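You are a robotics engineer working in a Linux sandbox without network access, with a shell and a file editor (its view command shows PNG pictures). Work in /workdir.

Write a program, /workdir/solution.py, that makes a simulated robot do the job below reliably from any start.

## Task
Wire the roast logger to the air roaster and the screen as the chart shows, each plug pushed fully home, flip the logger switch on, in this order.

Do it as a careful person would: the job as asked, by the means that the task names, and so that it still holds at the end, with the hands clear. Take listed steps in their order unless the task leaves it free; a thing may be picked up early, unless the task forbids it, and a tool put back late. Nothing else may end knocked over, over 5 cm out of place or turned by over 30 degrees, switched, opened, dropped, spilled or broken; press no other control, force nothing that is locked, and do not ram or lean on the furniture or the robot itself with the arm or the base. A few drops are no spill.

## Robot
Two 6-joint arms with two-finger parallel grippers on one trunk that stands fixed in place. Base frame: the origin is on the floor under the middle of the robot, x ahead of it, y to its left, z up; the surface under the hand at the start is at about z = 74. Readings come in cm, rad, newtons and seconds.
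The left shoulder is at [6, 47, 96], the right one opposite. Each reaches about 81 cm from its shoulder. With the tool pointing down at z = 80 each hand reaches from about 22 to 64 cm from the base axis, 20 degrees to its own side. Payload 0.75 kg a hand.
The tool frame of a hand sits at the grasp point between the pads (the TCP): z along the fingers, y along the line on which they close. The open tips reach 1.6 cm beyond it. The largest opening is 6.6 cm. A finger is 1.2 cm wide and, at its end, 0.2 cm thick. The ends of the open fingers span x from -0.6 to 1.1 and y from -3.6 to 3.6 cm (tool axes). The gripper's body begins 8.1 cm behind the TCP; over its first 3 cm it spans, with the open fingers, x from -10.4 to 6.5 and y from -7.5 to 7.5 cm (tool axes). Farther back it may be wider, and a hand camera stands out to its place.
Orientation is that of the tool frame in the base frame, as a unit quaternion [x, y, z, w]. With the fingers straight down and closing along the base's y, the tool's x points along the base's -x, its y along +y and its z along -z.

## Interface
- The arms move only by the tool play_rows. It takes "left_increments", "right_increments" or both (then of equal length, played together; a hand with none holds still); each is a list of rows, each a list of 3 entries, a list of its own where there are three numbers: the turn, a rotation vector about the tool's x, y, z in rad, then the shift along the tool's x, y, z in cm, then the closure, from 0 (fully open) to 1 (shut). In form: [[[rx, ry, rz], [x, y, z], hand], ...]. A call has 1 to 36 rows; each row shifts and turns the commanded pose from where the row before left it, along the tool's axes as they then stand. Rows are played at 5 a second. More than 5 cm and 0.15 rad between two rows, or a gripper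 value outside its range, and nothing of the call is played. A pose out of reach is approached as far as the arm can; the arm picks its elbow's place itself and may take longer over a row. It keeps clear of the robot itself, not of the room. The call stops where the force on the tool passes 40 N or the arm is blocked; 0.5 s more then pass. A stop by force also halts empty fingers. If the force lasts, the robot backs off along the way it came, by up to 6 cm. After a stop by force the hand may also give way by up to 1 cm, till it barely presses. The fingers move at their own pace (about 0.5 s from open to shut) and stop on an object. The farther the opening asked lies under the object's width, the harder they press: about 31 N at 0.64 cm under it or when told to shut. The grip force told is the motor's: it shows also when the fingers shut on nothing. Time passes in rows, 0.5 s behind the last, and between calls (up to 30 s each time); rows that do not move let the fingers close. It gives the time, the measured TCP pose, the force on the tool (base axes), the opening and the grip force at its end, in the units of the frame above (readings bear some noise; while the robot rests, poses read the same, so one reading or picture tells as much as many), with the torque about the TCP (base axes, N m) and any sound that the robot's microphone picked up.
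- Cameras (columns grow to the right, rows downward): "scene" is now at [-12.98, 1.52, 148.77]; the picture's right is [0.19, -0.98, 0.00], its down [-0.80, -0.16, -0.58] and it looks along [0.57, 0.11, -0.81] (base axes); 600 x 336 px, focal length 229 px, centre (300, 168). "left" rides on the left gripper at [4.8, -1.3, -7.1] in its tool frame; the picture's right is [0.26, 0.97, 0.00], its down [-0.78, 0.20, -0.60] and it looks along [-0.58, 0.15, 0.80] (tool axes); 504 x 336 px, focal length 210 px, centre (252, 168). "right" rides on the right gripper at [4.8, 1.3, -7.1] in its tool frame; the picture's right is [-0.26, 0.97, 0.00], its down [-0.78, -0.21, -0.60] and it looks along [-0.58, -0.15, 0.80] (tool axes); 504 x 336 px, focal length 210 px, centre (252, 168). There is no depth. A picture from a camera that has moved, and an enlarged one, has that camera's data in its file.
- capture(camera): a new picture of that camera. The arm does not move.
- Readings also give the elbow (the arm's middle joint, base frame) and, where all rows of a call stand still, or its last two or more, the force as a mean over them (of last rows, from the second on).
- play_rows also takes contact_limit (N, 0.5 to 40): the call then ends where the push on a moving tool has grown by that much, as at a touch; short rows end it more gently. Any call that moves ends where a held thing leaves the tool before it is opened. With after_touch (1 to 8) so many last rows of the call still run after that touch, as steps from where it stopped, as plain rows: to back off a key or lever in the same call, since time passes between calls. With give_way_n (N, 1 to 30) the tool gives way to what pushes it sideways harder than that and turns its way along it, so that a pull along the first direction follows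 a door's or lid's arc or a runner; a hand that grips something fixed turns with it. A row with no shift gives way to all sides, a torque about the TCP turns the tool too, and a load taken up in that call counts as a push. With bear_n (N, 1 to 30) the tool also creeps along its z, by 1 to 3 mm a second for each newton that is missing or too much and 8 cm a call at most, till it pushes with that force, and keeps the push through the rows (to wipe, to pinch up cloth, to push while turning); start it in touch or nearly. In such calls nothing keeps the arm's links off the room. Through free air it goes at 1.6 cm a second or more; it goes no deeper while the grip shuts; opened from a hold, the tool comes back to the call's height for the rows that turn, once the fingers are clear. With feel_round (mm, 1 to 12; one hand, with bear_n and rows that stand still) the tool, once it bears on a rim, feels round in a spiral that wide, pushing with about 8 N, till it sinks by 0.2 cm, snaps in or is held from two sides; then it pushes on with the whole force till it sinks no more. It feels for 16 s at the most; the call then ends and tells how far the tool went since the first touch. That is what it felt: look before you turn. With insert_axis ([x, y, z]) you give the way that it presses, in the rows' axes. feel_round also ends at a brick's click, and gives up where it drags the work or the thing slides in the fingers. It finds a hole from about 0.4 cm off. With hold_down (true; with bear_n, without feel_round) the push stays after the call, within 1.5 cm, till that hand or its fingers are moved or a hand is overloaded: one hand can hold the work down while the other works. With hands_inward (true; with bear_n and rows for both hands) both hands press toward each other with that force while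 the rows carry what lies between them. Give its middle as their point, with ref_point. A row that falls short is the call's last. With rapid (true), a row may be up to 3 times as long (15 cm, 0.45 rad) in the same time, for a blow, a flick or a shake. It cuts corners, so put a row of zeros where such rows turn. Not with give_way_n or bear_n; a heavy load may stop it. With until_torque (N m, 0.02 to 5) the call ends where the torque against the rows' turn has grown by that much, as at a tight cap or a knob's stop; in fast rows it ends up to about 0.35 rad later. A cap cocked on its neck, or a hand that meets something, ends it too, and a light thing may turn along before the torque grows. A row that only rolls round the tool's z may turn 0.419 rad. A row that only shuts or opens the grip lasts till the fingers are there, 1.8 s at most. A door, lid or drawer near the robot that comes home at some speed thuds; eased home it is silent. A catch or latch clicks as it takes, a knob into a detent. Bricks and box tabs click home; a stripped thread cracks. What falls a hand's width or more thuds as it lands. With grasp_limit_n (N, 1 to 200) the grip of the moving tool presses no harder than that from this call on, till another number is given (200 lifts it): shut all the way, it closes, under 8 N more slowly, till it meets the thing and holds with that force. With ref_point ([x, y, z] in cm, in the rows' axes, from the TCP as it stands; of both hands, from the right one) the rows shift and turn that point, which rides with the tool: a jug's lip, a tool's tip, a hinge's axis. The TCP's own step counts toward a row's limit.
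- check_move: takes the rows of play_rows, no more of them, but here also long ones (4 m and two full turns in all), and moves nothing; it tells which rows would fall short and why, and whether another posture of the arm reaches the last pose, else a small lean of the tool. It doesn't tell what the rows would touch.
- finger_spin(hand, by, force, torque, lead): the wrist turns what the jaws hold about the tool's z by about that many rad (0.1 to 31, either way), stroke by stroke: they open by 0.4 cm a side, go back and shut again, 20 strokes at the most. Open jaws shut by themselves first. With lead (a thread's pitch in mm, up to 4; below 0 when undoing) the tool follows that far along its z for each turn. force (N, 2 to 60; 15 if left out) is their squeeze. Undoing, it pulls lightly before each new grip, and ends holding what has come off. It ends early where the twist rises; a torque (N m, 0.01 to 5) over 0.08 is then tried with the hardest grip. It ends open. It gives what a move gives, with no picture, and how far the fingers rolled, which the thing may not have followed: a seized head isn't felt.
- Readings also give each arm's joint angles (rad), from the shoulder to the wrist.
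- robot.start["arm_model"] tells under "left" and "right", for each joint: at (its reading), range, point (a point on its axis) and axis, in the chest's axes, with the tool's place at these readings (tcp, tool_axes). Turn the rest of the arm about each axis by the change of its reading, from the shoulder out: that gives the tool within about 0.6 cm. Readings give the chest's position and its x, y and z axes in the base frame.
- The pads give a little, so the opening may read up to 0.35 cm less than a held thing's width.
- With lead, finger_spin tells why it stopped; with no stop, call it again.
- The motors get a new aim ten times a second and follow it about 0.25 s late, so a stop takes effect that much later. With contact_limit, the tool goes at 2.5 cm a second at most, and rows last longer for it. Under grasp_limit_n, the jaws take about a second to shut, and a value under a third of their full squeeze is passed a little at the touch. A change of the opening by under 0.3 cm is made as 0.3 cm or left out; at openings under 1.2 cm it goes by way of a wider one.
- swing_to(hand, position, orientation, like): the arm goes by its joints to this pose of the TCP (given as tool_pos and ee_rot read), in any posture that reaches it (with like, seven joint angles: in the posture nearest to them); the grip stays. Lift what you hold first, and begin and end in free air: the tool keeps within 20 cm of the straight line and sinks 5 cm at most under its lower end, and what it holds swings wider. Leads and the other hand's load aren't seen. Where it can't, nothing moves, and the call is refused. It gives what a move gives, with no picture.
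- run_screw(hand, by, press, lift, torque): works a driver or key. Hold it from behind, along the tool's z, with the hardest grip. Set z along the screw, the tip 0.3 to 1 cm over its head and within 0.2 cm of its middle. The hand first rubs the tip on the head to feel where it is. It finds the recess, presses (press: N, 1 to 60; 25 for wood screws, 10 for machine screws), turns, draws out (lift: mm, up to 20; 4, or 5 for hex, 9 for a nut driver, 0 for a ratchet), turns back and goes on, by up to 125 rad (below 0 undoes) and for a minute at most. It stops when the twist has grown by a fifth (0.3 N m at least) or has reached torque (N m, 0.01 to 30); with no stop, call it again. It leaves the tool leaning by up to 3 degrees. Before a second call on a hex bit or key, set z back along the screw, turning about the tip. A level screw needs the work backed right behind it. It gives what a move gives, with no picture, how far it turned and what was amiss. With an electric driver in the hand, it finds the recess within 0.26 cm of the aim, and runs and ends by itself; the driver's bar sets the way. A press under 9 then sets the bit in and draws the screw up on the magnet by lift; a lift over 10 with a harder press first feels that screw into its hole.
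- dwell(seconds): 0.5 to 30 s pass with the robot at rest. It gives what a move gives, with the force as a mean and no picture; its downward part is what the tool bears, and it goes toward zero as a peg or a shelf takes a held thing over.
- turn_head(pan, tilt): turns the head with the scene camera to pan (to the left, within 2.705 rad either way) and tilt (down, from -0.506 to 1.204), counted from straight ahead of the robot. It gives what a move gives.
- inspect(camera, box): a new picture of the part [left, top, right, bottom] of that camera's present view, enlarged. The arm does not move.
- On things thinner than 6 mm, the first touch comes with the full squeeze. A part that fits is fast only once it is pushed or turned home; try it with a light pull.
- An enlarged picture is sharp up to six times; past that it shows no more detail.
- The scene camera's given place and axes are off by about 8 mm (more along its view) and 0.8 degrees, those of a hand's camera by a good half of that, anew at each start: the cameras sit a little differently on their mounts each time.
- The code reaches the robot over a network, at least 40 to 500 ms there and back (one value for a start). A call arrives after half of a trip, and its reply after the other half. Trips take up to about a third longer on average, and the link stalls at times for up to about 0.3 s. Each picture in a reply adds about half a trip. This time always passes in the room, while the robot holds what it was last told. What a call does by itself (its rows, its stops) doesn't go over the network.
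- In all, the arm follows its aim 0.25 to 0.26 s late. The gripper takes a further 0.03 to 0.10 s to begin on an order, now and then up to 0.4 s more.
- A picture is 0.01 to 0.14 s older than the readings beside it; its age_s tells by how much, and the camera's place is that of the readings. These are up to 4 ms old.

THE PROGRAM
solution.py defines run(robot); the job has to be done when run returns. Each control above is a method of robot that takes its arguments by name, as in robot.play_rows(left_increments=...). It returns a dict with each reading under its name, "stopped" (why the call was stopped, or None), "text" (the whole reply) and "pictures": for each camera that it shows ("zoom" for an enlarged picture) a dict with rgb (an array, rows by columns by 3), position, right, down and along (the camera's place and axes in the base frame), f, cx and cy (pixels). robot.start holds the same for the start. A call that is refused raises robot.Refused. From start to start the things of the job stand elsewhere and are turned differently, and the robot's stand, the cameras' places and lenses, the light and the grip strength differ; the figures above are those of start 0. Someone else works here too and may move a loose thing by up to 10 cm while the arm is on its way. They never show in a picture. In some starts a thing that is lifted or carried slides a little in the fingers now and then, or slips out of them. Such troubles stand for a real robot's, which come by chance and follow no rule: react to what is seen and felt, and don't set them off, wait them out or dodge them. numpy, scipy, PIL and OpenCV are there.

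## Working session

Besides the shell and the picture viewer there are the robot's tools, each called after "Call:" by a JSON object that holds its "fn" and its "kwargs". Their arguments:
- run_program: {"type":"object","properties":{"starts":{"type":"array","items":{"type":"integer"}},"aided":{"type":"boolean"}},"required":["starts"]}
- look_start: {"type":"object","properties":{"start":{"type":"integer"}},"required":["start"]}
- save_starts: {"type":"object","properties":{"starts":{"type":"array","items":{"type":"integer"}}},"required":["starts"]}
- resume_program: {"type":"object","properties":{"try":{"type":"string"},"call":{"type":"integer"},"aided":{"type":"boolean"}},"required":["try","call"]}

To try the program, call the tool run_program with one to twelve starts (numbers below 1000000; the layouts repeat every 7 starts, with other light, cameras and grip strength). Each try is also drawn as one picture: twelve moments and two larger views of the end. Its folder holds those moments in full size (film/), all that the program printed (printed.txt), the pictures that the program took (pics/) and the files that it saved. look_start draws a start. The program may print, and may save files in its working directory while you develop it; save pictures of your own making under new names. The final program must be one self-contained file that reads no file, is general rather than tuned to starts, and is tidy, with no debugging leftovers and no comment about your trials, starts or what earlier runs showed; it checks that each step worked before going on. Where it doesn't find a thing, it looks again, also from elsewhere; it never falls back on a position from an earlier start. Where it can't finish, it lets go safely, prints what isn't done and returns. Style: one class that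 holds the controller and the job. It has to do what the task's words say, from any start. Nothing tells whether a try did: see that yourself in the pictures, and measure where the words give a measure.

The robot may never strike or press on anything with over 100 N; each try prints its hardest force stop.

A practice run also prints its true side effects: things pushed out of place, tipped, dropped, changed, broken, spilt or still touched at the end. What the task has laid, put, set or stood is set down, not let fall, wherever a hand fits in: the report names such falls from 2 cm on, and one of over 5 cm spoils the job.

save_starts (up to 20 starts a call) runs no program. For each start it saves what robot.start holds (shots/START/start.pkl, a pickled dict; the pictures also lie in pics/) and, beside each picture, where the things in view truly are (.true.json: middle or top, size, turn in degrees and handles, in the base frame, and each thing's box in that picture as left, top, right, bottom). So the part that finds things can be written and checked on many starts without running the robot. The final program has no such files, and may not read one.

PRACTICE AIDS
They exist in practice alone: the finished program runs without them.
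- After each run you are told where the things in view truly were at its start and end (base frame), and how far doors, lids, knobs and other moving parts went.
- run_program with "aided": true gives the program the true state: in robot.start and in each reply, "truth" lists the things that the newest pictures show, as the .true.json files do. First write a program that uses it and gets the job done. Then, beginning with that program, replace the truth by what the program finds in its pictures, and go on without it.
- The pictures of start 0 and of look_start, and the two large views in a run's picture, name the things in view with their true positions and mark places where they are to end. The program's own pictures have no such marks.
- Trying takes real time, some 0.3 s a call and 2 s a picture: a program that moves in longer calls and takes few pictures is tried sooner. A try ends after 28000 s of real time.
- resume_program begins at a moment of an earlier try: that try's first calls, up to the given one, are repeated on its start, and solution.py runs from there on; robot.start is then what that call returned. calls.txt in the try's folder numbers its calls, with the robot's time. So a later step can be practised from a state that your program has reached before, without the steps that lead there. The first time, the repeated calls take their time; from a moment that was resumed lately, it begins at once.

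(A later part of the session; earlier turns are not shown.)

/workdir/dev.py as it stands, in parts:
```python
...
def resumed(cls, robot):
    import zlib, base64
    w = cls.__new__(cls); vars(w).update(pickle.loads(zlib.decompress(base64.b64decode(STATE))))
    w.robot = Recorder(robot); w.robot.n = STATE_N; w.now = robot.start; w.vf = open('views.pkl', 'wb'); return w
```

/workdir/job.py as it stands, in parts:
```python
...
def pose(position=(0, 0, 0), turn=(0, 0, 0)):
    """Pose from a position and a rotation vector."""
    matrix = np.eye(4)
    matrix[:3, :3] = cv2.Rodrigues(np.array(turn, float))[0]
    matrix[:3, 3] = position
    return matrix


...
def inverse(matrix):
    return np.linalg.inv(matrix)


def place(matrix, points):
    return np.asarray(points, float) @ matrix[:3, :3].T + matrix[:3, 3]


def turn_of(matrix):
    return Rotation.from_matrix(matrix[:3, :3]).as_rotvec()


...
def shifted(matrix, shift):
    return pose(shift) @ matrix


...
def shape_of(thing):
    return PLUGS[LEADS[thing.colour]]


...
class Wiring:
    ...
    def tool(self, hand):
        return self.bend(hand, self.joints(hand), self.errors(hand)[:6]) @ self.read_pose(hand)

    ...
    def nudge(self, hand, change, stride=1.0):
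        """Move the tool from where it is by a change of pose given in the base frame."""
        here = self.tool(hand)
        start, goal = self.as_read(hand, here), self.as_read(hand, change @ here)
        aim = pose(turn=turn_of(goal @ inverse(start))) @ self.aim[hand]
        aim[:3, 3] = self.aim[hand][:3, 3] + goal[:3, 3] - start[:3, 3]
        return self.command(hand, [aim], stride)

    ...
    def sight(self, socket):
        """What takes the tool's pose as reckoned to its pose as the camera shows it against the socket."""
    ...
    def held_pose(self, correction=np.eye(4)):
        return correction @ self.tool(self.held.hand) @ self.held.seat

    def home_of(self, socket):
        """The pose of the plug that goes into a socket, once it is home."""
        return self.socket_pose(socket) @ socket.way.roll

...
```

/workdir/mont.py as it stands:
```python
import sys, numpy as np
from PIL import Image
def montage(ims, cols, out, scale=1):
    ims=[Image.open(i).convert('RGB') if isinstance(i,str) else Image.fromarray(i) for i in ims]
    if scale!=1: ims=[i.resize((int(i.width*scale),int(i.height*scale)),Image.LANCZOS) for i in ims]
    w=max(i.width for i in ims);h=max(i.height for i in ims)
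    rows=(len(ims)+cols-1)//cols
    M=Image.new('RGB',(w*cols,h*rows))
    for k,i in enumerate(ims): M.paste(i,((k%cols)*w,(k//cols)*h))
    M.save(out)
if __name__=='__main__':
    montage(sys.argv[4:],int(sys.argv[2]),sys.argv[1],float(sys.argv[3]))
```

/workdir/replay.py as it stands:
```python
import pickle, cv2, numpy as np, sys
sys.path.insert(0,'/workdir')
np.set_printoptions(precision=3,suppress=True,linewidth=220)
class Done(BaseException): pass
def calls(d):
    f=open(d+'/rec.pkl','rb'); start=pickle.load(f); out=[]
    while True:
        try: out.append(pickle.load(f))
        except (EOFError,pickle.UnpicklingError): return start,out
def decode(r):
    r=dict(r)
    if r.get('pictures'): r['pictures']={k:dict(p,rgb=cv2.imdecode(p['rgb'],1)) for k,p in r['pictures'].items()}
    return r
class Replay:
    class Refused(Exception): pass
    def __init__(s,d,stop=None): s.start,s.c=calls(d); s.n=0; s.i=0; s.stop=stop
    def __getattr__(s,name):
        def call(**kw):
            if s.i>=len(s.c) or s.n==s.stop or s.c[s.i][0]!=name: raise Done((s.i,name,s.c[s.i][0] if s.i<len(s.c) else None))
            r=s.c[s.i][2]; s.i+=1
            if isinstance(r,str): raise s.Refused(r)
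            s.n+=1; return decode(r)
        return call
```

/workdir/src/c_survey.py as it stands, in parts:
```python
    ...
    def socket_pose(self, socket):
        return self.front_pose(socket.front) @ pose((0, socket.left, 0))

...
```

```bash
cd /workdir && cat src/f_insert.py src/g_switch.py src/h_job.py src/y_note.py; cat x_cls.py x_job.py x_a.py dev.py build.sh lg.sh rg.sh
```

```text
    # ------------------------------------------------------------------------------ plugging in

    def sight(self, socket):
        """What takes the tool's pose as reckoned to its pose as the camera shows it against the socket."""
        view = self.measure_hold()
        shape, plug = shape_of(self.held), self.tool(self.held.hand) @ self.held.seat
        for part in plug_parts(shape) + (box_corners(0, shape.nose),):
            paint_hull(view.hidden, project(view, place(plug, part)))
        reckoned = view.camera
        self.register(view, socket.front, learn=False, least=1)
        return view.camera @ inverse(reckoned)

    def held_pose(self, correction=np.eye(4)):
        return correction @ self.tool(self.held.hand) @ self.held.seat

    def home_of(self, socket):
        """The pose of the plug that goes into a socket, once it is home."""
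        return self.socket_pose(socket) @ socket.way.roll

    def line_up(self, socket):
        """Carry the held plug to its socket, and by sight bring its tip just before the mouth."""
        hand, home = self.held.hand, self.home_of(socket)

        def before(gap, up=0.0):
            return shifted(home @ pose((-shape_of(socket).nose[0] - gap, 0, 0)), (0, 0, up))

        self.measure_hold()
        askew = np.linalg.norm(turn_of(self.held.seat @ self.held.grip)) > 0.45
        if askew or not self.held.sure or self.comfort(hand, home @ inverse(self.held.seat)) < -0.15:
            raise Trouble(f"the {socket.colour} plug sits askew in the fingers")
        self.travel(hand, *(before(*stop) @ inverse(self.held.seat) for stop in ((7, 3.5), (6, 0.5), (3.5, 0))))
        for gap in (2.2, 1.2, 0.5):
            plug = self.held_pose(self.sight(socket))
            self.note("line", tip=(inverse(before(0)) @ plug)[:3, 3], r=turn_of(inverse(home) @ plug))
            moved = self.nudge(hand, before(gap) @ inverse(plug), 0.5)
            self.check_hold()
            if not moved:
                raise Trouble(f"the {hand} hand was stopped in front of the socket")

    def grip_in_socket(self, socket, gap, backs):
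        """Grip a plug that sits in its socket, a little deeper than the table allows."""
        way, plug = socket.way, Record(colour=socket.colour, pose=self.home_of(socket) @ pose((-gap, 0, 0)))
        self.held = None
        self.set_opening(way.hand, shape_of(plug).body[1] + 0.9)
        self.descend(way.hand, plug.pose @ pose((-0.1, 0, -0.15)) @ way.grip, *backs)
        self.shut_on(way.hand, plug, way.grip, shifted(self.laid_flat(plug), (-6, 0, 0)))

    def gap_by_sight(self, socket):
        """How far the held plug is from home; None if it is not in the socket."""
        offset = inverse(self.home_of(socket)) @ self.held_pose(self.sight(socket))
        self.note("gap", p=offset[:3, 3], r=turn_of(offset), sure=self.held.sure)
        square = np.linalg.norm(offset[1:3, 3]) < 0.4 and np.linalg.norm(turn_of(offset)) < 0.2
        inside = -0.4 < -offset[0, 3] < shape_of(socket).nose[0] - 0.3
        return -offset[0, 3] if self.held.sure and square and inside else None

    def push_home(self, socket):
        """Feel the held plug into its socket and push till it snaps home, then let go; tell if it entered.

        Side forces jam a plug, and friction hides them, so it is rocked while the push grows."""
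        hand, home = self.held.hand, self.home_of(socket)
        lag = self.solve(hand, self.aim[hand]) - self.solve(hand, self.read_pose(hand))
        rocking = 4 * np.array([(0, 0), (0, 1), (0, -1), (1, -1), (1, 1), (-1, 1), (-1, -1), (0, 0)])

        def reckoned_gap():
            return -(inverse(home) @ self.held_pose())[0, 3]

        def snapped():
            return bool("snap" in self.heard and reckoned_gap() < 0.6)

        def push(force, sideways):
            self.press(hand, self.held_pose()[:3, 3], [home[:3, :3] @ (force, *side) for side in sideways], lag)
            self.note("pushed", force=force, heard=self.heard, p=(inverse(home) @ self.held_pose())[:3, 3], f=np.array(self.now[hand + "_force"]), why=str(self.now["stopped"])[28:70])
            self.check_hold()

        self.heard = ""
        if reckoned_gap() > shape_of(socket).nose[0] - 0.3:
            self.bear(hand, home[:3, 0], 8, feel_round=4)
            self.note("felt", p=(inverse(home) @ self.held_pose())[:3, 3], why=str(self.now["stopped"])[28:70])
        if self.gap_by_sight(socket) is None and not snapped():
            return False
        for attempt, forces in enumerate(((10, 16, 20, 23, 26), (20, 24, 28), (20, 26, 32))):
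            if attempt:
                self.grip_in_socket(socket, gap, (1.5, 0.5, 0))
            for force in forces:
                if snapped():
                    break
                push(force, rocking)
            push(min(force, 20), rocking)
            push(0, [(0, 0)])
            if snapped():
                break
            gap = self.gap_by_sight(socket)
            if gap is None:
                return False
        socket.done = snapped() or bool(gap < 0.08)
        self.let_go(hand)
        if not socket.done:
            raise Trouble(f"the {socket.colour} plug does not go home")
        return True

    def plug_in(self, socket):
        for _ in range(3):
            self.line_up(socket)
            if self.push_home(socket):
                return
            self.back_off()
        raise Trouble(f"the {socket.colour} plug does not enter its socket")

    def back_off(self):
        """Draw the held plug back from the sockets, to where it shows against the table."""
        here = self.tool(self.held.hand)
        self.travel(self.held.hand, shifted(here, (-3, 0, 0.3)), shifted(here, (-9, 0, 3)), stride=1.5)
        self.held.seen = False

    def push_again(self, socket):
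        """Push home a plug that was left part way in."""
        way = socket.way
        self.closure[way.hand] = 1 - (shape_of(socket).body[1] + 0.9) / FULL_OPENING
        tool = self.home_of(socket) @ pose((-socket.ajar, 0, 0)) @ way.grip
        self.travel(way.hand, *(tool @ pose((0, 0, -back)) for back in (12, 6)))
        self.grip_in_socket(socket, socket.ajar, (3, 1, 0))
        if not self.push_home(socket):
            self.back_off()
            self.plug_in(socket)
        socket.ajar = None

    def inspect_sockets(self):
        """See from the head which sockets hold a plug, and whether any has come loose."""
        for hand in HANDS:
            self.park(hand)
        for front in self.fronts:
            view = self.look("scene", place(front.pose, (0, 0, 0)), 6)
            for socket in self.sockets:
                if socket.front is not front or not socket.way:
                    continue
                upright = front.pose @ pose(turn=(0, np.pi / 2, 0))
                home = level(on_plane(front.view, socket.pixel, upright), yaw_of(front.pose))
                bare = front_picture(front.view, whiteness(front.view.rgb), home, 1.1, 0.8, (2.2, 1.6), 20)
                now = front_picture(view, whiteness(view.rgb), home, 1.3, 1.0, (2.6, 2.0), 20)
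                plug = max((self.fit_plug(view, socket.colour, home @ pose((-gap, 0, 0)) @ socket.way.roll,
                                          (0.6, 0.1, 0.02, 0.02, 0.01, 0.05), (0.3, 0.15, 0.1))
                            for gap in (0.1, 0.6, 1.1)), key=lambda plug: plug.share)
                gap = -(inverse(home) @ plug.pose)[0, 3]
                self.note("inspect", view=view, plugs=[plug], colour=socket.colour, like=similarity(now, bare).max(), share=plug.share, gap=gap)
                if similarity(now, bare).max() > 0.7:
                    socket.done, socket.ajar = False, None
                elif not socket.done or (plug.share > 0.6 and gap > 0.35):
                    socket.done, socket.ajar = False, float(np.clip(gap, 0.2, 1.2))

    # ------------------------------------------------------------------------------ the switch

    def find_rocker(self, logger):
        """The middle of the red rocker on the logger, and where its far edge shows, in the logger's frame."""
        front, scale, half = self.front_pose(logger), 20, logger.lefts[0] + 4
        top = front @ pose((0, 0, ROCKER_HEIGHT - SOCKET_HEIGHT))
        for zoom in (6, 4):
            view = self.look("scene", place(top, (4, 0, 0)), zoom)
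            red = np.float32(view.masks["red"])
            plan = straighten(view, red, place(top, (0, -half, 0)), top[:3, 0], top[:3, 1], (10, 2 * half), scale)
            for blob in blobs(opened(plan > 0.5, scale), 4 * scale ** 2):
                far = np.median(blob.mask.shape[1] - blob.mask[blob.mask.any(axis=1), ::-1].argmax(axis=1)) / scale
                self.note("rocker", view=view, centre=blob.centre / scale, box=blob.box / scale, far=far)
                return Record(pose=top @ pose((*(blob.centre / scale - (0, half)), 0)), far=far)
        raise Trouble("the logger's switch was not found")

    def switch_on(self):
        """Press the rocker's raised far end, which is marked ON, and see that it has gone down."""
        for hand in HANDS:
            self.park(hand)
        logger = max(self.fronts, key=lambda front: len(front.kinds))
        rocker = self.find_rocker(logger)
        heel = np.array([0.748, 0, 1.6])
        for ahead in (1.3, 1.6, 1.0):
            tool = rocker.pose @ pointing((ahead, 0, 0.3), 0, LEAN) @ pose(-heel)
            hand = max(HANDS, key=lambda hand: self.ease(hand, tool))
            self.closure[hand] = 1.0
            self.travel(hand, shifted(tool, (-8, 0, 10)), shifted(tool, (0, 0, 4)))
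            for up in (2.0, 0.7, 0.0):
                self.nudge(hand, shifted(tool, (0, 0, up)) @ inverse(self.tool(hand)))
            self.heard = ""
            for force in (6, 14, 28):
                self.bear(hand, np.array([0, 0, -1.0]), force)
                self.note("press", force=force, at=(inverse(rocker.pose) @ self.tool(hand) @ pose(heel))[:3, 3], heard=self.heard)
                if self.heard:
                    break
            self.travel(hand, shifted(self.tool(hand), (0, 0, 6)), stride=1.5)
            self.park(hand)
            if self.find_rocker(logger).far < rocker.far - 0.25:
                self.switched_on = True
                return
        raise Trouble("the switch did not move")

    # ------------------------------------------------------------------------------ the job

    def possible_moves(self, plugs, sockets):
        """Pair the loose plugs with empty sockets, the left one of a lead with its left one."""
        moves = []
        for colour in LEADS:
            empty = [socket for socket in sockets if socket.colour == colour]
            loose = [plug for plug in plugs if plug.colour == colour][:len(empty)]
            costs = [[(plug.pose[1, 3] - self.socket_pose(socket)[1, 3]) ** 2 for socket in empty] for plug in loose]
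            pairs = zip(*linear_sum_assignment(np.reshape(costs, (len(loose), len(empty)))))
            moves += [Record(plug=loose[i], socket=empty[j]) for i, j in pairs]
        return moves

    def best_move(self, moves):
        """The move to begin with, so that over all of them the fewest plugs get under hanging cords,
        are dragged along, or cross the other end of their lead."""
        def ends(colour, made):
            waiting = {id(move.socket): move.plug.pose for k, move in enumerate(moves) if k not in made}
            return [waiting.get(id(socket), self.socket_pose(socket)) for socket in self.sockets if socket.colour == colour]

        @cache
        def cord(colour, made):
            return cord_between(*ends(colour, made))

        def hindrance(k, made):
            plug, total = moves[k].plug, 0.0
            for colour in {move.plug.colour for move in moves}:
                points = cord(colour, frozenset(i for i in made if moves[i].plug.colour == colour))
                if colour == plug.colour:
                    points = max(np.split(points, 2), key=lambda half: np.linalg.norm(half - plug.pose[:2, 3], axis=1).min())
                total += np.exp(-(np.linalg.norm(points - middle_of(plug)[:2], axis=1).min() / 3) ** 2)
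            first, second = (end[:2, 3] for end in ends(plug.colour, made | {k}))
            if any(move.plug.colour == plug.colour and i not in made | {k} for i, move in enumerate(moves)):
                pair = [self.socket_pose(socket)[1, 3] for socket in self.sockets if socket.colour == plug.colour]
                crossed = (first[1] - second[1]) * (pair[0] - pair[1]) < 0
                total += 2 * crossed + 0.3 * (np.linalg.norm(first - second) > 33)
            return total

        @cache
        def rest(made):
            return min((hindrance(k, made) + rest(made | {k}) for k in range(len(moves)) if k not in made), default=0)

        costs = [hindrance(k, frozenset()) + rest(frozenset([k])) + 0.3 * move.socket.tries - 3 * move.socket.passed
                 for k, move in enumerate(moves)]
        return moves[int(np.argmin(costs))]

    def make_move(self, plug, socket):
        way = self.direct_way(plug, socket)
        clearance = (0.5, 0.3, 0.7)[socket.tries % 3]
        self.note("move", colour=plug.colour, p=plug.pose[:3, 3], yaw=yaw_of(plug.pose), to=self.socket_pose(socket)[1, 3], hand=way.hand, ease=way.ease, lean=np.arcsin(way.grip[0, 2]), roll=turn_of(way.roll)[0])
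        was_passed, socket.passed = socket.passed, False
        if way.ease > 0:
            self.take(way.hand, plug, way.grip, clearance)
            socket.way = way
            self.plug_in(socket)
        else:
            self.pass_on(plug, socket, clearance)
            socket.passed = True
            socket.tries += was_passed

    def let_go_safely(self):
        """Put down what is held, and take both hands out of the way."""
        for hand in HANDS:
            try:
                if self.held and self.held.hand == hand:
                    if self.tool(hand)[0, 3] > self.row_of_fronts - 7:
                        self.back_off()
                    self.lay_down(self.held.rest)
            except Trouble as trouble:
                print(trouble)
            if hand not in self.parked:
                self.let_go(hand)
                self.park(hand)

    def next_step(self, due):
        """Do one step toward filling these sockets; whatever fails counts as a try of its socket."""
        socket = next((socket for socket in due if socket.ajar), None)
        try:
            if socket:
                return self.push_again(socket)
            colours = {socket.colour for socket in due}
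            plugs = [plug for plug in self.survey_plugs(colours) if not any(alike(plug, other) for other in self.doubted)]
            moves = (self.possible_moves(distinct(plugs + self.seen_close), due)
                     or self.possible_moves(self.search_plugs(colours), due))
            if not moves:
                raise Trouble(f"no loose {' or '.join(colours)} plug was found")
            move = self.best_move(moves)
            socket = move.socket
            self.make_move(move.plug, socket)
        except Trouble as trouble:
            print(trouble)
            self.note("trouble", what=str(trouble))
            for failed in [socket] if socket else due:
                failed.tries += 1 if socket else 3
            self.let_go_safely()
            self.inspect_sockets()

    def wire(self):
        """Plug in the leads to the roaster, then the one to the screen, till all are seen to be in."""
        while True:
            empty = [socket for socket in self.sockets if not socket.done]
            due = [socket for socket in empty if socket.kind != "net"] or empty
            due = [socket for socket in due if socket.tries < 8]
            if not due:
                return
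            self.next_step(due)
            if all(socket.done for socket in due):
                plugged = [socket for socket in self.sockets if socket.done]
                self.inspect_sockets()
                for socket in plugged:
                    socket.tries += not socket.done

    def do_job(self):
        try:
            self.survey()
            self.wire()
            if all(socket.done for socket in self.sockets):
                self.switch_on()
        except (Trouble, self.robot.Refused) as trouble:
            print(trouble)
            self.let_go_safely()
        for colour in LEADS:
            if sum(socket.done for socket in self.sockets if socket.colour == colour) < 2:
                print(f"Not done: the {colour} lead is not plugged in at both ends.")
        print("All leads are in and the logger is on." if self.switched_on else "Not done: the logger is not on.")

    def note(self, *args, **kwargs):
        pass

class Enough(BaseException): pass
class X(Dev):
    troubles = 0; limit = 5
    def hook(s, tag, kw):
        if 'view' in kw and tag != 'register':
            v = kw['view']; d = dict(vars(v), rgb=cv2.imencode('.jpg', v.rgb, [1, 92])[1], hidden=cv2.imencode('.png', v.hidden)[1]); d.pop('masks')
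            pickle.dump((tag, s.robot.n, d, [vars(p) for p in kw.get('plugs', [])]), s.vf); s.vf.flush()
        if tag in ('move', 'pushed', 'trouble') and 'truth' in s.now:
            s.log('  truth', ' | '.join('%s %.1f,%.1f,%.1f y%d t%d' % (t['name'][:3], *t['centre'], (t['yaw'] + 270) % 360 - 180, t['tilt']) for t in s.now['truth'] if 'plug' in t['name']))
        if tag == 'trouble':
            s.troubles += 1
            if s.troubles >= s.limit: raise Enough()
    def ask(s, control, **kw):
        r = Wiring.ask(s, control, **kw)
        if r.get('stopped') and 'bear_n' not in kw: s.log('STOP', r['stopped'])
        if r.get('heard'): s.log('HEARD', r['heard'])
        return r
def run(robot):
    w = X(Recorder(robot)); w.vf = open('views.pkl', 'wb')
    try: w.do_job()
    except Enough: print('enough')
    except Exception: print(traceback.format_exc()[-900:])
def run(robot):
    w = resumed(X, robot); hand = w.held.hand
    so = min(w.sockets, key=lambda s: np.linalg.norm(w.socket_pose(s)[:3, 3] - w.tool(hand)[:3, 3]))
    S = w.socket_pose(so)
    def show(f):
        v = w.ask('capture', camera=hand); t = [t for t in v['truth'] if 'plug' in t['name'] and np.linalg.norm(np.array(t['centre']) - w.tool(hand)[:3, 3]) < 3]
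        print(f, '%.0fs' % w.now['time_s'], (inverse(S) @ w.held_pose())[:3, 3], 'F', np.array(w.now[hand + '_force']), 'T', np.array(w.now[hand + '_torque']), w.heard, [(x['centre'], x['yaw'], x['tilt']) for x in t], str(w.now['stopped'])[20:70])
    rock = np.array([(0, 0), (0, 1), (0, -1), (1, -1), (1, 1), (-1, 1), (-1, -1), (0, 0)])
    def push(force, sideways=((0, 0),), stride=2.0):
        w.press(hand, w.held_pose()[:3, 3], [S[:3, :3] @ (force, *side) for side in sideways], lag, stride)
    with np.printoptions(precision=2, suppress=True, linewidth=200):
        w.heard = ''; show(0)
        w.nudge(hand, pose((0.45, 0, 0)), 0.5); show('n')
        lag = w.solve(hand, w.aim[hand]) - w.solve(hand, w.read_pose(hand))
        w.nudge(hand, pose((0.9, 0, 0)), 0.5); show('n')
        for f in (8, 16, 20, 23, 26):
            push(f, 4 * rock, 0.8); show(f)
            if w.heard: break
        push(0); show(0)

# ---- development harness
import pickle, time, traceback
class Recorder:
    def __init__(s, robot):
        s._r = robot; s.start = robot.start; s.Refused = robot.Refused
        s.f = open('rec.pkl', 'wb'); pickle.dump(robot.start, s.f); s.n = 0
    def __getattr__(s, name):
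        def call(**kw):
            try: r = getattr(s._r, name)(**kw)
            except s._r.Refused as e:
                pickle.dump((name, kw, str(e)), s.f); s.f.flush(); raise
            s.n += 1
            q = dict(r)
            if q.get('pictures'):
                q['pictures'] = {k: dict(p, rgb=cv2.imencode('.png', np.ascontiguousarray(p['rgb']))[1]) for k, p in q['pictures'].items()}
            pickle.dump((name, kw, q), s.f); s.f.flush()
            return r
        return call
class Dev(Wiring):
    logf = None; quiet = False
    def log(s, *a):
        if s.logf is None: s.logf = open('log.txt', 'w')
        print('[%d %.0fs]' % (s.robot.n, s.now['time_s']), *a, file=s.logf, flush=True)
    def note(s, tag, **kw):
        with np.printoptions(precision=3, suppress=True, linewidth=250):
            s.log(tag, ' '.join('%s=%s' % (k, round(v, 3) if isinstance(v, float) else v) for k, v in kw.items()
                  if isinstance(v, (int, float, str, np.integer, np.floating, bool, np.bool_)) or (isinstance(v, np.ndarray) and v.ndim == 1)))
        s.hook(tag, kw)
    def hook(s, tag, kw): pass
def resumed(cls, robot):
    import zlib, base64
    w = cls.__new__(cls); vars(w).update(pickle.loads(zlib.decompress(base64.b64decode(STATE))))
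    w.robot = Recorder(robot); w.robot.n = STATE_N; w.now = robot.start; w.vf = open('views.pkl', 'wb'); return w
#!/bin/bash
# usage: build.sh files...
cd /workdir; cat src/[a-y]_*.py > job.py; cat job.py dev.py "$@" > solution.py; python3 -m py_compile solution.py
#!/bin/bash
# usage: lg.sh run pattern
grep -E "$2" /workdir/runs/$1/log.txt | cut -c1-${3:-230}
#!/bin/bash
# usage: rg.sh run from to colour3
awk -v a=$2 -v b=$3 '{n=substr($1,2)+0} n>=a && n<=b' /workdir/runs/$1/log.txt | grep -vE '\] (register|survey|inspect|hover)' | sed -E "s/truth (.*\| )?($4 [^|]*\| $4 [^|]*).*/truth \2/" | cut -c1-${5:-200}
```

```bash
cd /workdir && ls runs | tail -8 && ls runs/022_start17 && cat runs/022_start17/printed.txt | head -30; cat vw.py; cat t15.py; cat mkstate.py
```

```text
019_start14
020_start14
020_start16
021_start16
022_start15
022_start17
022_start18
022_start19
calls.txt
film
film.png
log.txt
pics
printed.txt
rec.pkl
solution.py
views.pkl
the black plug sits askew in the fingers
the red plug sits askew in the fingers
the black plug sits askew in the fingers
no hand can take the red plug where it lies
no hand can take the red plug where it lies
enough
import pickle, numpy as np, cv2, sys
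from job import *
from mont import montage
def views(run):
    f=open('/workdir/runs/'+run+'/views.pkl','rb'); out=[]
    while True:
        try: tag,n,v,ps=pickle.load(f)
        except (EOFError,pickle.UnpicklingError): return out
        v=Record(**v); v.tag=tag; v.n=n; v.plugs=[Record(**p) for p in ps]; out.append(v)
def dec(v):
    if v.rgb.ndim<3: v.rgb=cv2.imdecode(v.rgb,1); v.hidden=cv2.imdecode(v.hidden,0)
    return v
def draw(v,plugs=None):
    dec(v); im=np.clip((v.rgb/255.)**0.75*265,0,255).astype(np.uint8)
    for p in v.plugs if plugs is None else plugs:
        pts=plug_outline(shape_of(p),place(inverse(p.pose),v.camera[:3,3]),0.05)[0]
        for q in project(v,place(p.pose,pts)): cv2.circle(im,tuple(np.round(q).astype(int)),1 if v.name!='scene' else 0,(255,0,255),-1)
    cv2.putText(im,'%s %d'%(v.tag,v.n),(5,25),0,0.7,(0,255,255),2); return im
if __name__=='__main__':
    ims=[]
    for a in sys.argv[3:]:
        run,ns=a.split(':'); vs=views(run)
        for n in ns.split(','): ims.append(draw(min(vs,key=lambda v:abs(v.n-int(n)))))
    montage(ims,int(sys.argv[1]),'/workdir/v/a.png',float(sys.argv[2]))
import pickle,sys,numpy as np
def recs(run):
    f=open('/workdir/runs/'+run+'/rec.pkl','rb'); out=[('start',{},pickle.load(f))]
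    while True:
        try: x=pickle.load(f)
        except Exception: return out
        if isinstance(x[2],dict): x[2].pop('pictures',None); out.append(x)
if __name__=='__main__':
  for run in sys.argv[1:]:
    R=recs(run)
    for n,(name,kw,r) in enumerate(R):
        if 'feel_round' in kw:
            for k in (n-2,n-1,n):
                ts=[t for t in R[k][2].get('truth',[]) if 'plug' in t['name'] and t['centre'][2]>76.5 and t['centre'][0]<52.35]
                print(run[-2:],k,' | '.join('%s %s y%.1f t%.1f'%(t['name'][:3],t['centre'],t['yaw']+90,t['tilt']) for t in ts), (r['stopped'] or r['text'])[:230] if k==n and '-v' in sys.argv else '')
"""usage: mkstate.py run N  -> state.py (the controller's state after call N of that try)"""
import sys,os,importlib.util,zlib,base64
from replay import *
def load(run):
    spec=importlib.util.spec_from_file_location('m','/workdir/runs/%s/solution.py'%run); m=importlib.util.module_from_spec(spec); spec.loader.exec_module(m); return m
def state_at(run,n,hook=None):
    m=load(run); os.makedirs('/tmp/rp',exist_ok=True); os.chdir('/tmp/rp'); m.Recorder=lambda r:r
    keep=[]; oi=m.X.__init__
    def ini(s,r): oi(s,r); keep.append(s)
    m.X.__init__=ini; m.X.hook=hook or (lambda s,t,k:None); m.X.log=lambda s,*a:None
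    try: m.run(Replay('/workdir/runs/'+run,n))
    except Done as e: pass
    os.chdir('/workdir'); return keep[0]
if __name__=='__main__':
    w=state_at(sys.argv[1],int(sys.argv[2])); print('calls',w.robot.n,'time',w.now['time_s'])
    d={k:v for k,v in vars(w).items() if k not in('robot','logf','vf','now')}
    open('/workdir/state.py','w').write('STATE = %r\nSTATE_N = %d\n'%(base64.b64encode(zlib.compress(pickle.dumps(d))),w.robot.n))
```

View /workdir/start0/pics/000_scene.png

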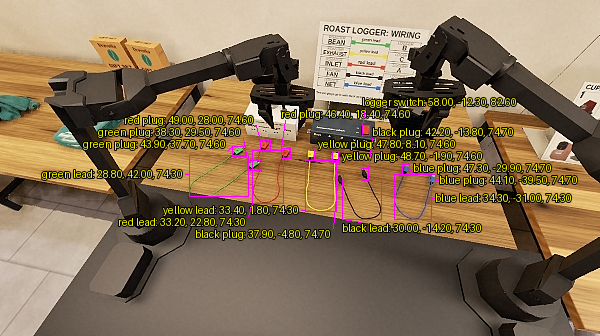

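```bash
cd /workdir && ./lg.sh 022_start18 'move|pass|near|shut|lifted|felt|gap|trouble|STOP|HEARD|short' 190 | grep -v pushed | head -90
```

```text
[50 56s] move colour=red p=[48.457 16.372 74.528] yaw=-0.054 to=1.919 hand=left ease=0.151 lean=0.549 roll=0.0
[56 69s] near share=1.0 p=[48.425 16.286 74.581] r=[-0.068 -0.009 -0.002]
[59 74s] shut width=2.38
[60 76s] lifted f=[ 1.2 -0.3 -5.1] width=2.38
[69 90s] felt p=[-0.44  -0.012 -0.004] why=): it sank and bears again, or is held fro
[70 90s] gap p=[-0.477 -0.07  -0.028] r=[ 0.008  0.035 -0.013] sure=True
[72 98s] HEARD snap
[73 104s] STOP stopped in row 12 (left hand): the arm was blocked; the commanded pose is now the measured one
[80 116s] move colour=red p=[49.13  26.605 74.502] yaw=0.104 to=24.418 hand=left ease=0.178 lean=0.419 roll=0.0
[86 128s] near share=1.0 p=[49.046 26.558 74.52 ] r=[ 0.087  0.016 -0.006]
[89 132s] shut width=2.38
[90 135s] lifted f=[ 2.2 -1.1 -4.4] width=2.38
[99 151s] felt p=[-0.445  0.013 -0.145] why=): it sank and bears again, or is held fro
[100 151s] gap p=[-0.384 -0.049 -0.064] r=[0.016 0.032 0.007] sure=True
[103 162s] HEARD snap
[111 182s] move colour=black p=[48.769 -6.689 74.632] yaw=0.003 to=19.418 hand=left ease=-0.18 lean=0.549 roll=-0.4
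[112 182s] pass hand=right spot=[40.781  0.    74.636] yaw=0.0
[118 197s] near share=1.0 p=[48.619 -6.734 74.601] r=[-0.007  0.002 -0.002]
[121 201s] shut width=1.28
[122 204s] lifted f=[ 3.4  3.3 -3.3] width=1.28
[131 217s] move colour=black p=[41.114  0.426 74.576] yaw=0.447 to=19.418 hand=left ease=0.121 lean=0.419 roll=0.0
[137 231s] near share=1.0 p=[40.855  0.392 74.769] r=[0.452 0.013 0.002]
[140 235s] shut width=1.28
[141 238s] lifted f=[-0.8  0.5 -4.6] width=1.28
[150 248s] HEARD snap
[150 254s] felt p=[ 0.089  0.008 -0.1  ] why=): it sank and bears again, or is held fro
[151 254s] gap p=[ 0.089  0.008 -0.1  ] r=[ 0.011  0.021 -0.009] sure=True
[159 269s] move colour=black p=[ 43.232 -15.158  75.081] yaw=-1.268 to=6.919 hand=right ease=0.097 lean=0.419 roll=0.7
[165 283s] near share=0.939 p=[ 43.029 -15.225  74.89 ] r=[-1.448  0.085  0.636]
[168 288s] shut width=1.78
[168 288s] trouble what=the fingers did not close on the black plug alone
[172 297s] inspect colour=red like=0.34836853 share=0.969 gap=-0.035
[172 297s] inspect colour=black like=0.28083315 share=0.961 gap=-0.051
[174 297s] inspect colour=red like=0.13799867 share=1.0 gap=-0.044
[177 297s] move colour=green p=[48.614 33.153 74.575] yaw=-0.119 to=-3.081 hand=left ease=-0.109 lean=0.659 roll=0.0
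[178 297s] pass hand=left spot=[36.781  0.    74.586] yaw=0.0
[184 310s] near share=1.0 p=[48.562 33.192 74.482] r=[-0.133  0.007  0.001]
[187 315s] shut width=2.39
[188 317s] lifted f=[-0.7  0.3 -4.9] width=2.39
[197 332s] move colour=green p=[37.124 -0.693 74.549] yaw=-0.652 to=-3.081 hand=right ease=0.115 lean=0.419 roll=0.0
[203 345s] near share=0.948 p=[37.068 -0.861 74.46 ] r=[-0.649  0.014  0.008]
[206 350s] shut width=2.39
[207 352s] lifted f=[ 1.8  3.5 -4.7] width=2.39
[216 370s] felt p=[-0.386  0.058 -0.129] why=d): the force on the tool passed its limit
[217 370s] gap p=[-0.32   0.01  -0.055] r=[-0.016  0.044  0.015] sure=True
[218 370s] HEARD snap
[226 395s] move colour=green p=[46.579 40.582 74.527] yaw=1.157 to=34.418 hand=left ease=0.146 lean=0.419 roll=0.0
[232 407s] near share=0.985 p=[46.345 40.689 74.482] r=[ 1.162 -0.004  0.008]
[235 412s] shut width=2.39
[236 414s] lifted f=[ 6.1 -3.2 -4.2] width=2.38
[245 424s] HEARD snap
[245 434s] felt p=[-0.089  0.118 -0.181] why=): it sank and bears again, or is held fro
[246 434s] gap p=[ 0.017  0.002 -0.068] r=[0.01  0.04  0.003] sure=True
[254 447s] move colour=yellow p=[48.372 -0.844 74.588] yaw=0.328 to=-8.081 hand=right ease=0.24 lean=0.419 roll=0.0
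[260 460s] near share=0.967 p=[48.043 -0.882 74.564] r=[ 0.331  0.023 -0.016]
[263 465s] shut width=2.41
[264 468s] lifted f=[ 11.1   6.1 -11.1] width=2.41
[266 468s] STOP stopped in row 3 (right hand): the force on the tool passed its limit at 40 N (the readings are from after the stop); the commanded pose is now the measured one
[266 468s] HEARD thud
[266 469s] trouble what=the yellow plug slipped out of the fingers
[270 477s] inspect colour=green like=0.08596014 share=1.0 gap=0.041
[270 477s] inspect colour=red like=0.3461104 share=0.985 gap=-0.034
[270 477s] inspect colour=black like=0.28291774 share=0.98 gap=-0.036
[272 477s] inspect colour=red like=0.14328736 share=1.0 gap=-0.043
[272 477s] inspect colour=green like=0.1352248 share=1.0 gap=0.01
[272 477s] inspect colour=yellow like=0.9975032 share=0.0 gap=0.1
[275 477s] move colour=black p=[ 43.039 -12.927  74.659] yaw=-1.413 to=6.919 hand=right ease=0.097 lean=0.419 roll=0.7
[277 484s] trouble what=the black plug is not where it was seen
[281 494s] inspect colour=green like=0.09607611 share=1.0 gap=0.041
[281 494s] inspect colour=red like=0.34521082 share=0.985 gap=-0.035
[281 494s] inspect colour=black like=0.2828578 share=0.98 gap=-0.035
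[283 494s] inspect colour=red like=0.14289404 share=1.0 gap=-0.043
[283 494s] inspect colour=green like=0.13722545 share=0.985 gap=0.011
[283 494s] inspect colour=yellow like=0.997433 share=0.0 gap=0.1
[286 494s] move colour=yellow p=[47.284 -1.207 74.591] yaw=0.522 to=-8.081 hand=right ease=0.299 lean=0.419 roll=0.0
[292 507s] near share=0.983 p=[46.995 -1.269 74.559] r=[ 0.525  0.013 -0.011]
[295 512s] shut width=2.39
[296 512s] STOP stopped in row 10 (right hand): the held thing left the tool; the commanded pose is now the measured one
[296 515s] trouble what=the yellow plug slipped out of the fingers
[300 522s] inspect colour=green like=0.09801315 share=1.0 gap=0.042
[300 522s] inspect colour=red like=0.33851117 share=0.969 gap=-0.036
[300 522s] inspect colour=black like=0.28558457 share=0.961 gap=-0.035
[302 522s] inspect colour=red like=0.1409575 share=1.0 gap=-0.043
[302 522s] inspect colour=green like=0.13323909 share=0.97 gap=-0.033
[302 522s] inspect colour=yellow like=0.9970389 share=0.0 gap=0.1
[305 522s] move colour=yellow p=[48.612 -7.821 74.567] yaw=0.071 to=-8.081 hand=right ease=0.299 lean=0.419 roll=0.0
[311 535s] near share=1.0 p=[48.378 -7.806 74.601] r=[ 0.08   0.016 -0.012]
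[314 540s] shut width=2.38
[315 542s] lifted f=[ 4.3  5.6 -4. ] width=2.38
[324 556s] felt p=[-0.618  0.045 -0.065] why=d): it sank and bears again, or is held fr
```

```bash
cd /workdir && python3 t15.py 022_start15 022_start17 022_start18 020_start14 | cut -c1-110 | awk 'NR%3!=1'
```

```text
15 69 gre [50.3, 34.0, 78.2] y1.0 t90.0 
15 70 gre [52.1, 33.9, 78.2] y1.0 t89.0 
15 99 yel [50.5, -8.5, 78.2] y0.0 t90.0 
15 100  
15 127 red [50.5, 23.9, 78.2] y1.0 t91.0 
15 128 red [52.2, 24.0, 78.1] y1.0 t91.0 
15 197 gre [50.4, -3.5, 78.0] y0.0 t90.0 
15 198 gre [51.5, -3.5, 77.8] y1.0 t98.0 
15 239 red [50.5, 1.4, 78.1] y0.0 t89.0 
15 240 red [51.9, 1.5, 78.1] y1.0 t92.0 
15 270 yel [50.5, 28.9, 78.1] y1.0 t89.0 
15 271 yel [51.9, 28.9, 78.2] y1.0 t91.0 
15 321 bla [50.5, 19.0, 78.2] y0.0 t90.0 
15 322 bla [52.2, 18.9, 78.2] y2.0 t91.0 
15 352 bla [50.6, 6.4, 78.2] y-1.0 t90.0 
15 353 bla [51.9, 6.5, 78.1] y0.0 t93.0 
15 363 bla [50.5, 6.3, 78.2] y0.0 t90.0 
15 364 bla [51.2, 6.5, 78.0] y-5.0 t100.0 
15 375 bla [50.6, 6.5, 78.3] y1.0 t90.0 
15 376  
15 423 gre [50.6, -3.5, 78.2] y0.0 t90.0 
15 424 gre [51.9, -3.5, 78.1] y-1.0 t92.0 
15 458 blu [50.9, -30.6, 78.1] y0.0 t90.0 
15 459  
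15 487 blu [50.8, -13.5, 78.2] y0.0 t90.0 
15 488  
17 68 gre [50.5, 34.0, 78.4] y0.0 t90.0 
17 69  
17 96 red [50.5, 24.0, 78.3] y0.0 t90.0 
17 97 red [52.3, 24.0, 78.2] y1.0 t90.0 
17 150 red [50.4, 1.5, 78.3] y0.0 t89.0 
17 151 red [51.2, 1.4, 77.8] y1.0 t97.0 
17 161 red [50.4, 1.5, 78.2] y0.0 t89.0 
17 162 red [51.1, 1.3, 77.9] y1.0 t95.0 
17 217 bla [50.7, 19.0, 78.2] y0.0 t91.0 
17 218  
17 245 yel [50.5, -8.6, 78.3] y0.0 t90.0 
17 246 yel [52.1, -8.5, 78.2] y0.0 t90.0 
17 316 gre [50.5, -3.5, 78.2] y0.0 t90.0 
17 317 gre [52.0, -3.5, 78.2] y0.0 t90.0 
17 348 yel [50.5, 29.0, 78.2] y0.0 t89.0 
17 349 yel [51.7, 29.0, 78.2] y1.0 t90.0 
17 380 bla [50.7, 6.4, 78.2] y0.0 t91.0 
17 381 bla [51.5, 5.8, 79.5] y-5.0 t64.0 
17 416 bla [50.7, 6.5, 78.2] y0.0 t91.0 
17 417 bla [51.9, 6.5, 78.0] y1.0 t94.0 
17 427 bla [50.7, 6.5, 78.3] y1.0 t91.0 
17 428  
18 68 red [50.5, 1.5, 78.2] y1.0 t90.0 
18 69 red [52.1, 1.5, 78.2] y0.0 t90.0 
18 98 red [50.5, 24.0, 78.2] y0.0 t90.0 
18 99 red [52.0, 24.0, 78.2] y1.0 t89.0 
18 149 bla [50.6, 19.0, 78.3] y0.0 t91.0 
18 150  
18 215 gre [50.6, -3.5, 78.4] y0.0 t90.0 
18 216 gre [52.1, -3.5, 78.2] y1.0 t89.0 
18 244 gre [50.5, 33.9, 78.2] y0.0 t90.0 
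18 245  
18 323 yel [50.5, -8.5, 78.2] y0.0 t89.0 | bla [46.8, -10.8, 77.8] y-74.0 t73.0 
18 324 yel [51.9, -8.5, 78.2] y1.0 t89.0 | bla [48.3, -10.8, 77.8] y-70.0 t73.0 
14 68 yel [50.8, -8.5, 78.0] y0.0 t90.0 
14 69 yel [51.9, -8.5, 78.1] y-1.0 t93.0 
14 99 red [50.7, 1.5, 78.1] y0.0 t90.0 
14 100 red [51.9, 1.5, 78.1] y0.0 t92.0 
14 133 red [50.6, 23.9, 78.1] y0.0 t90.0 
14 134 red [52.1, 24.0, 78.2] y0.0 t90.0 
14 162 gre [50.6, 34.1, 78.1] y0.0 t89.0 
14 163 gre [52.0, 34.0, 78.1] y0.0 t91.0 
14 191 yel [50.8, 29.0, 78.0] y0.0 t90.0 
14 192 yel [51.6, 29.0, 78.1] y1.0 t92.0 
14 244 bla [51.0, 19.1, 78.0] y0.0 t90.0 
14 245 bla [51.3, 18.8, 77.3] y-2.0 t79.0 
14 275 bla [50.8, 6.5, 78.0] y0.0 t89.0 
14 276 bla [51.4, 5.9, 78.7] y-4.0 t67.0 
14 328 gre [50.7, -3.4, 78.2] y-1.0 t90.0 
14 329 gre [51.7, -3.5, 78.1] y0.0 t91.0 
14 363 blu [50.9, -13.6, 78.1] y0.0 t90.0 
14 364  
14 391 blu [50.8, -30.5, 78.3] y-1.0 t90.0 
14 392  
14 422 bla [51.0, 19.0, 77.9] y0.0 t90.0 
14 423  
14 459 bla [51.4, 6.5, 78.1] y-1.0 t92.0 
14 460  
14 500 bla [50.9, 19.0, 78.0] y0.0 t89.0 
14 501 bla [51.4, 19.1, 78.3] y-1.0 t63.0 
14 534 bla [50.8, 18.9, 78.4] y-1.0 t95.0 
14 535 bla [51.2, 18.7, 78.0] y-6.0 t97.0 
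14 548 bla [49.8, 19.0, 78.1] y-3.0 t92.0 
14 549 bla [51.2, 18.9, 78.9] y-6.0 t94.0 
14 594 bla [50.7, 19.0, 78.3] y-1.0 t95.0 
14 595 bla [51.7, 19.2, 77.9] y-5.0 t96.0 
```

```bash
cd /workdir && cat > x_a.py <<'EOF'
def run(robot):
    w = resumed(X, robot); hand = w.held.hand
    so = min(w.sockets, key=lambda s: np.linalg.norm(w.socket_pose(s)[:3, 3] - w.tool(hand)[:3, 3]))
    home = w.home_of(so); nose = shape_of(so).nose[0]
    def before(gap, dy=0, dz=0): return shifted(home @ pose((-nose - gap, 0, 0)), (0, dy, dz))
    def tip(plug): return place(plug, (nose, 0, 0)) - home[:3, 3]
    with np.printoptions(precision=2, suppress=True, linewidth=200):
        for dy, dz in ((0, 0), (0, 0), (0.15, 0), (-0.15, 0), (0, 0.15), (0, -0.15), (0.3, 0), (-0.3, 0), (0, 0.3), (0, -0.3)):
            w.heard = ''
            w.nudge(hand, pose((-3.0, 0, 0)), 0.7)
            for gap in (2.0, 1.1, 0.4, -0.6):
                plug = w.held_pose(w.sight(so)); t0 = tip(plug); r0 = tip(w.held_pose()); f0 = np.array(w.now[hand + '_force'])
                w.nudge(hand, before(gap, dy, dz) @ inverse(plug), 0.4)
            r1 = tip(w.held_pose()); f1 = np.array(w.now[hand + '_force'])
            plug = w.held_pose(w.sight(so))
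            print((dy, dz), 'tip', t0, '->', tip(plug), 'reck', r1 - r0, 'dF', (f1 - f0).round(1), 'r', turn_of(inverse(home) @ plug), w.heard, w.held.sure)
EOF
python3 mkstate.py 022_start17 150 && ./build.sh state.py x_cls.py x_a.py; ./rg.sh 022_start17 140 163 red
```

```text
the black plug sits askew in the fingers
calls 150 time 263.2
[140 249s] miss d=[ 0.023 -0.193 -0.003]
[141 251s] shut width=2.38
[142 253s] lifted f=[ 4.8 -5.8 -5.3] width=2.38
[143 253s] hold share=0.919 merit=1.827 along=0.153 across=0.015 r=[-0.005  0.01  -0.007] slid=False
[145 256s] hold share=1.0 merit=1.902 along=-0.024 across=0.024 r=[ 0.004 -0.004  0.003] slid=False
[145 256s] line tip=[-3.599  0.416  0.056] r=[ 0.007 -0.003  0.006]
[147 259s] hold share=0.971 merit=1.878 along=-0.057 across=0.022 r=[0.004 0.001 0.005] slid=False
[147 259s] line tip=[-2.332 -0.255 -0.043] r=[-0.001 -0.004 -0.   ]
[149 261s] hold share=0.943 merit=1.847 along=-0.119 across=0.015 r=[0.005 0.009 0.007] slid=False
[149 261s] line tip=[-1.147 -0.07   0.039] r=[-0.001 -0.004 -0.003]
[151 270s] felt p=[-1.173 -0.094 -0.6  ] why=): the force on the tool passed its limit 
[152 270s] hold share=0.976 merit=1.852 along=-0.331 across=0.258 r=[-0.011 -0.164  0.017] slid=True
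[152 270s] gap p=[-1.376 -0.111 -0.224] r=[ 0.03  -0.113  0.008] sure=True
[154 274s] hold share=0.955 merit=1.832 along=0.095 across=0.017 r=[ 0.003 -0.022 -0.005] slid=False
[156 276s] hold share=1.0 merit=1.893 along=-0.044 across=0.004 r=[0.    0.006 0.001] slid=False
[156 276s] line tip=[-3.551  0.083  0.257] r=[-0.003 -0.006 -0.   ]
[158 279s] hold share=0.976 merit=1.867 along=-0.066 across=0.005 r=[0.004 0.012 0.003] slid=False
[158 279s] line tip=[-2.46  -0.268  0.101] r=[-0.001  0.002 -0.004]
[160 281s] hold share=1.0 merit=1.886 along=-0.057 across=0.006 r=[0.005 0.011 0.002] slid=False
[160 281s] line tip=[-1.181 -0.084  0.044] r=[-0.001  0.002 -0.002]
[162 287s] felt p=[-1.208 -0.072 -0.513] why=): the force on the tool passed its limit 
[163 287s] hold share=0.978 merit=1.835 along=-0.285 across=0.147 r=[ 0.001 -0.124  0.01 ] slid=True
[163 287s] gap p=[-1.371 -0.077 -0.237] r=[ 0.042 -0.084  0.01 ] sure=True
```

Call:
{"fn": "resume_program", "kwargs": {"try": "022_start17", "call": 150, "aided": true}}

```text
start 17: the program ran to its end; ended at 391 s after 100 calls; force stops 0; side effects: log red lead b is still touched; picture: runs/023_start17/film.png
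truly, at the start (base frame, cm): green lead middle [29.5, 33.6, 74.3]; green plug middle [44.4, 38.6, 74.6], turned -90.0 degrees; green plug middle [44.4, 28.6, 74.6], turned -90.0 degrees; yellow lead middle [30.1, 6.2, 74.4]; yellow plug middle [45.8, 7.4, 74.6], turned -101.0 degrees; yellow plug middle [43.1, -2.3, 74.6], turned -107.0 degrees; red lead middle [34.0, 17.2, 74.4]; red plug middle [49.1, 22.9, 74.6], turned -87.0 degrees; red plug middle [48.5, 13.2, 74.6], turned -91.0 degrees; black lead middle [34.2, -8.7, 74.3]; black plug middle [46.4, -8.6, 74.7], turned -114.0 degrees; black plug middle [42.4, -17.8, 74.7], turned -114.0 degrees; blue lead middle [34.7, -26.4, 74.3]; blue plug middle [47.5, -28.9, 74.7], turned -124.0 degrees; blue plug middle [41.9, -37.2, 74.7], turned -124.0 degrees; logger switch middle [58.0, -12.3, 82.6], turned to 8.0 degrees (shut 8.0, open -8.0)
truly, at the end (base frame, cm): green lead middle [34.3, 33.4, 75.1]; green plug middle [44.4, 28.6, 74.6], turned -87.0 degrees; yellow lead middle [30.2, 6.6, 74.3]; yellow plug middle [45.8, 7.4, 74.6], turned -101.0 degrees; yellow plug middle [43.1, -2.3, 74.6], turned -107.0 degrees; red lead middle [37.9, 13.3, 75.8]; red plug middle [52.5, 24.0, 78.2], turned -90.0 degrees; red plug middle [51.2, 1.4, 78.1], turned -89.0 degrees; black lead middle [34.2, -8.9, 74.3]; black plug middle [46.5, -8.6, 74.7], turned -113.0 degrees; black plug middle [42.4, -17.8, 74.7], turned -114.0 degrees; blue lead middle [34.7, -26.4, 74.3]; blue plug middle [47.5, -28.9, 74.7], turned -124.0 degrees; blue plug middle [41.9, -37.2, 74.7], turned -124.0 degrees; logger switch middle [58.0, -12.3, 82.6], turned to 8.0 degrees (shut 8.0, open -8.0); wiring chart middle [82.4, -1.6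, 91.3], turned -89.0 degrees
truly, parts that move: logger switch turns from 8 (shut) to -8 (open) degrees: 8 at the start, 8 to 8 on the way, 8 at the end
(0, 0) tip [-0.34 -0.02  0.14] -> [ 0.41  0.02 -0.07] reck [ 0.75  0.02 -0.19] dF [-3.1  3.9  2.2] r [0. 0. 0.]  True
(0, 0) tip [-0.21 -0.12  0.76] -> [ 0.11 -0.38 -0.05] reck [ 0.33 -0.27 -0.81] dF [-2.7  2.   0.8] r [-0.01  0.    0.  ]  True
(0.15, 0) tip [-0.3   0.01  0.78] -> [ 0.4  -0.01 -0.07] reck [ 0.69 -0.02 -0.87] dF [-3.5  2.8  0.7] r [ 0.    0.01 -0.  ]  True
(-0.15, 0) tip [-0.43 -0.27  0.47] -> [ 0.12 -0.58 -0.09] reck [ 0.54 -0.35 -0.57] dF [-3.9  1.3  1. ] r [ 0.    0.01 -0.  ]  True
(0, 0.15) tip [-0.15 -0.18  0.96] -> [ 0.1  -0.41  0.12] reck [ 0.28 -0.22 -0.83] dF [-0.4  0.4 -0.6] r [ 0.    0.   -0.01]  True
(0, -0.15) tip [-0.3  -0.16  0.62] -> [ 0.1  -0.34 -0.17] reck [ 0.39 -0.18 -0.79] dF [-2.5  2.3  0.3] r [-0.    0.   -0.01]  True
(0.3, 0) tip [-0.27  0.23  0.42] -> [ 0.26  0.07 -0.08] reck [ 0.53 -0.15 -0.5 ] dF [ 0.4 -1.6 -0.9] r [ 0.  0. -0.]  True
(-0.3, 0) tip [-0.4 -0.5  0.3] -> [ 0.1  -0.57 -0.09] reck [ 0.51 -0.05 -0.39] dF [-2.5  1.6  0.4] r [-0.  0. -0.]  True
(0, 0.3) tip [-0.18 -0.26  1.54] -> [ 0.12 -0.35  0.25] reck [ 0.29 -0.09 -1.3 ] dF [-3.6  1.2  1.6] r [-0.    0.01  0.  ]  True
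(0, -0.3) tip [-0.26 -0.17  0.43] -> [ 0.23 -0.11 -0.2 ] reck [ 0.48  0.04 -0.63] dF [-5.4  3.6  4.5] r [0.   0.01 0.  ]  True
```

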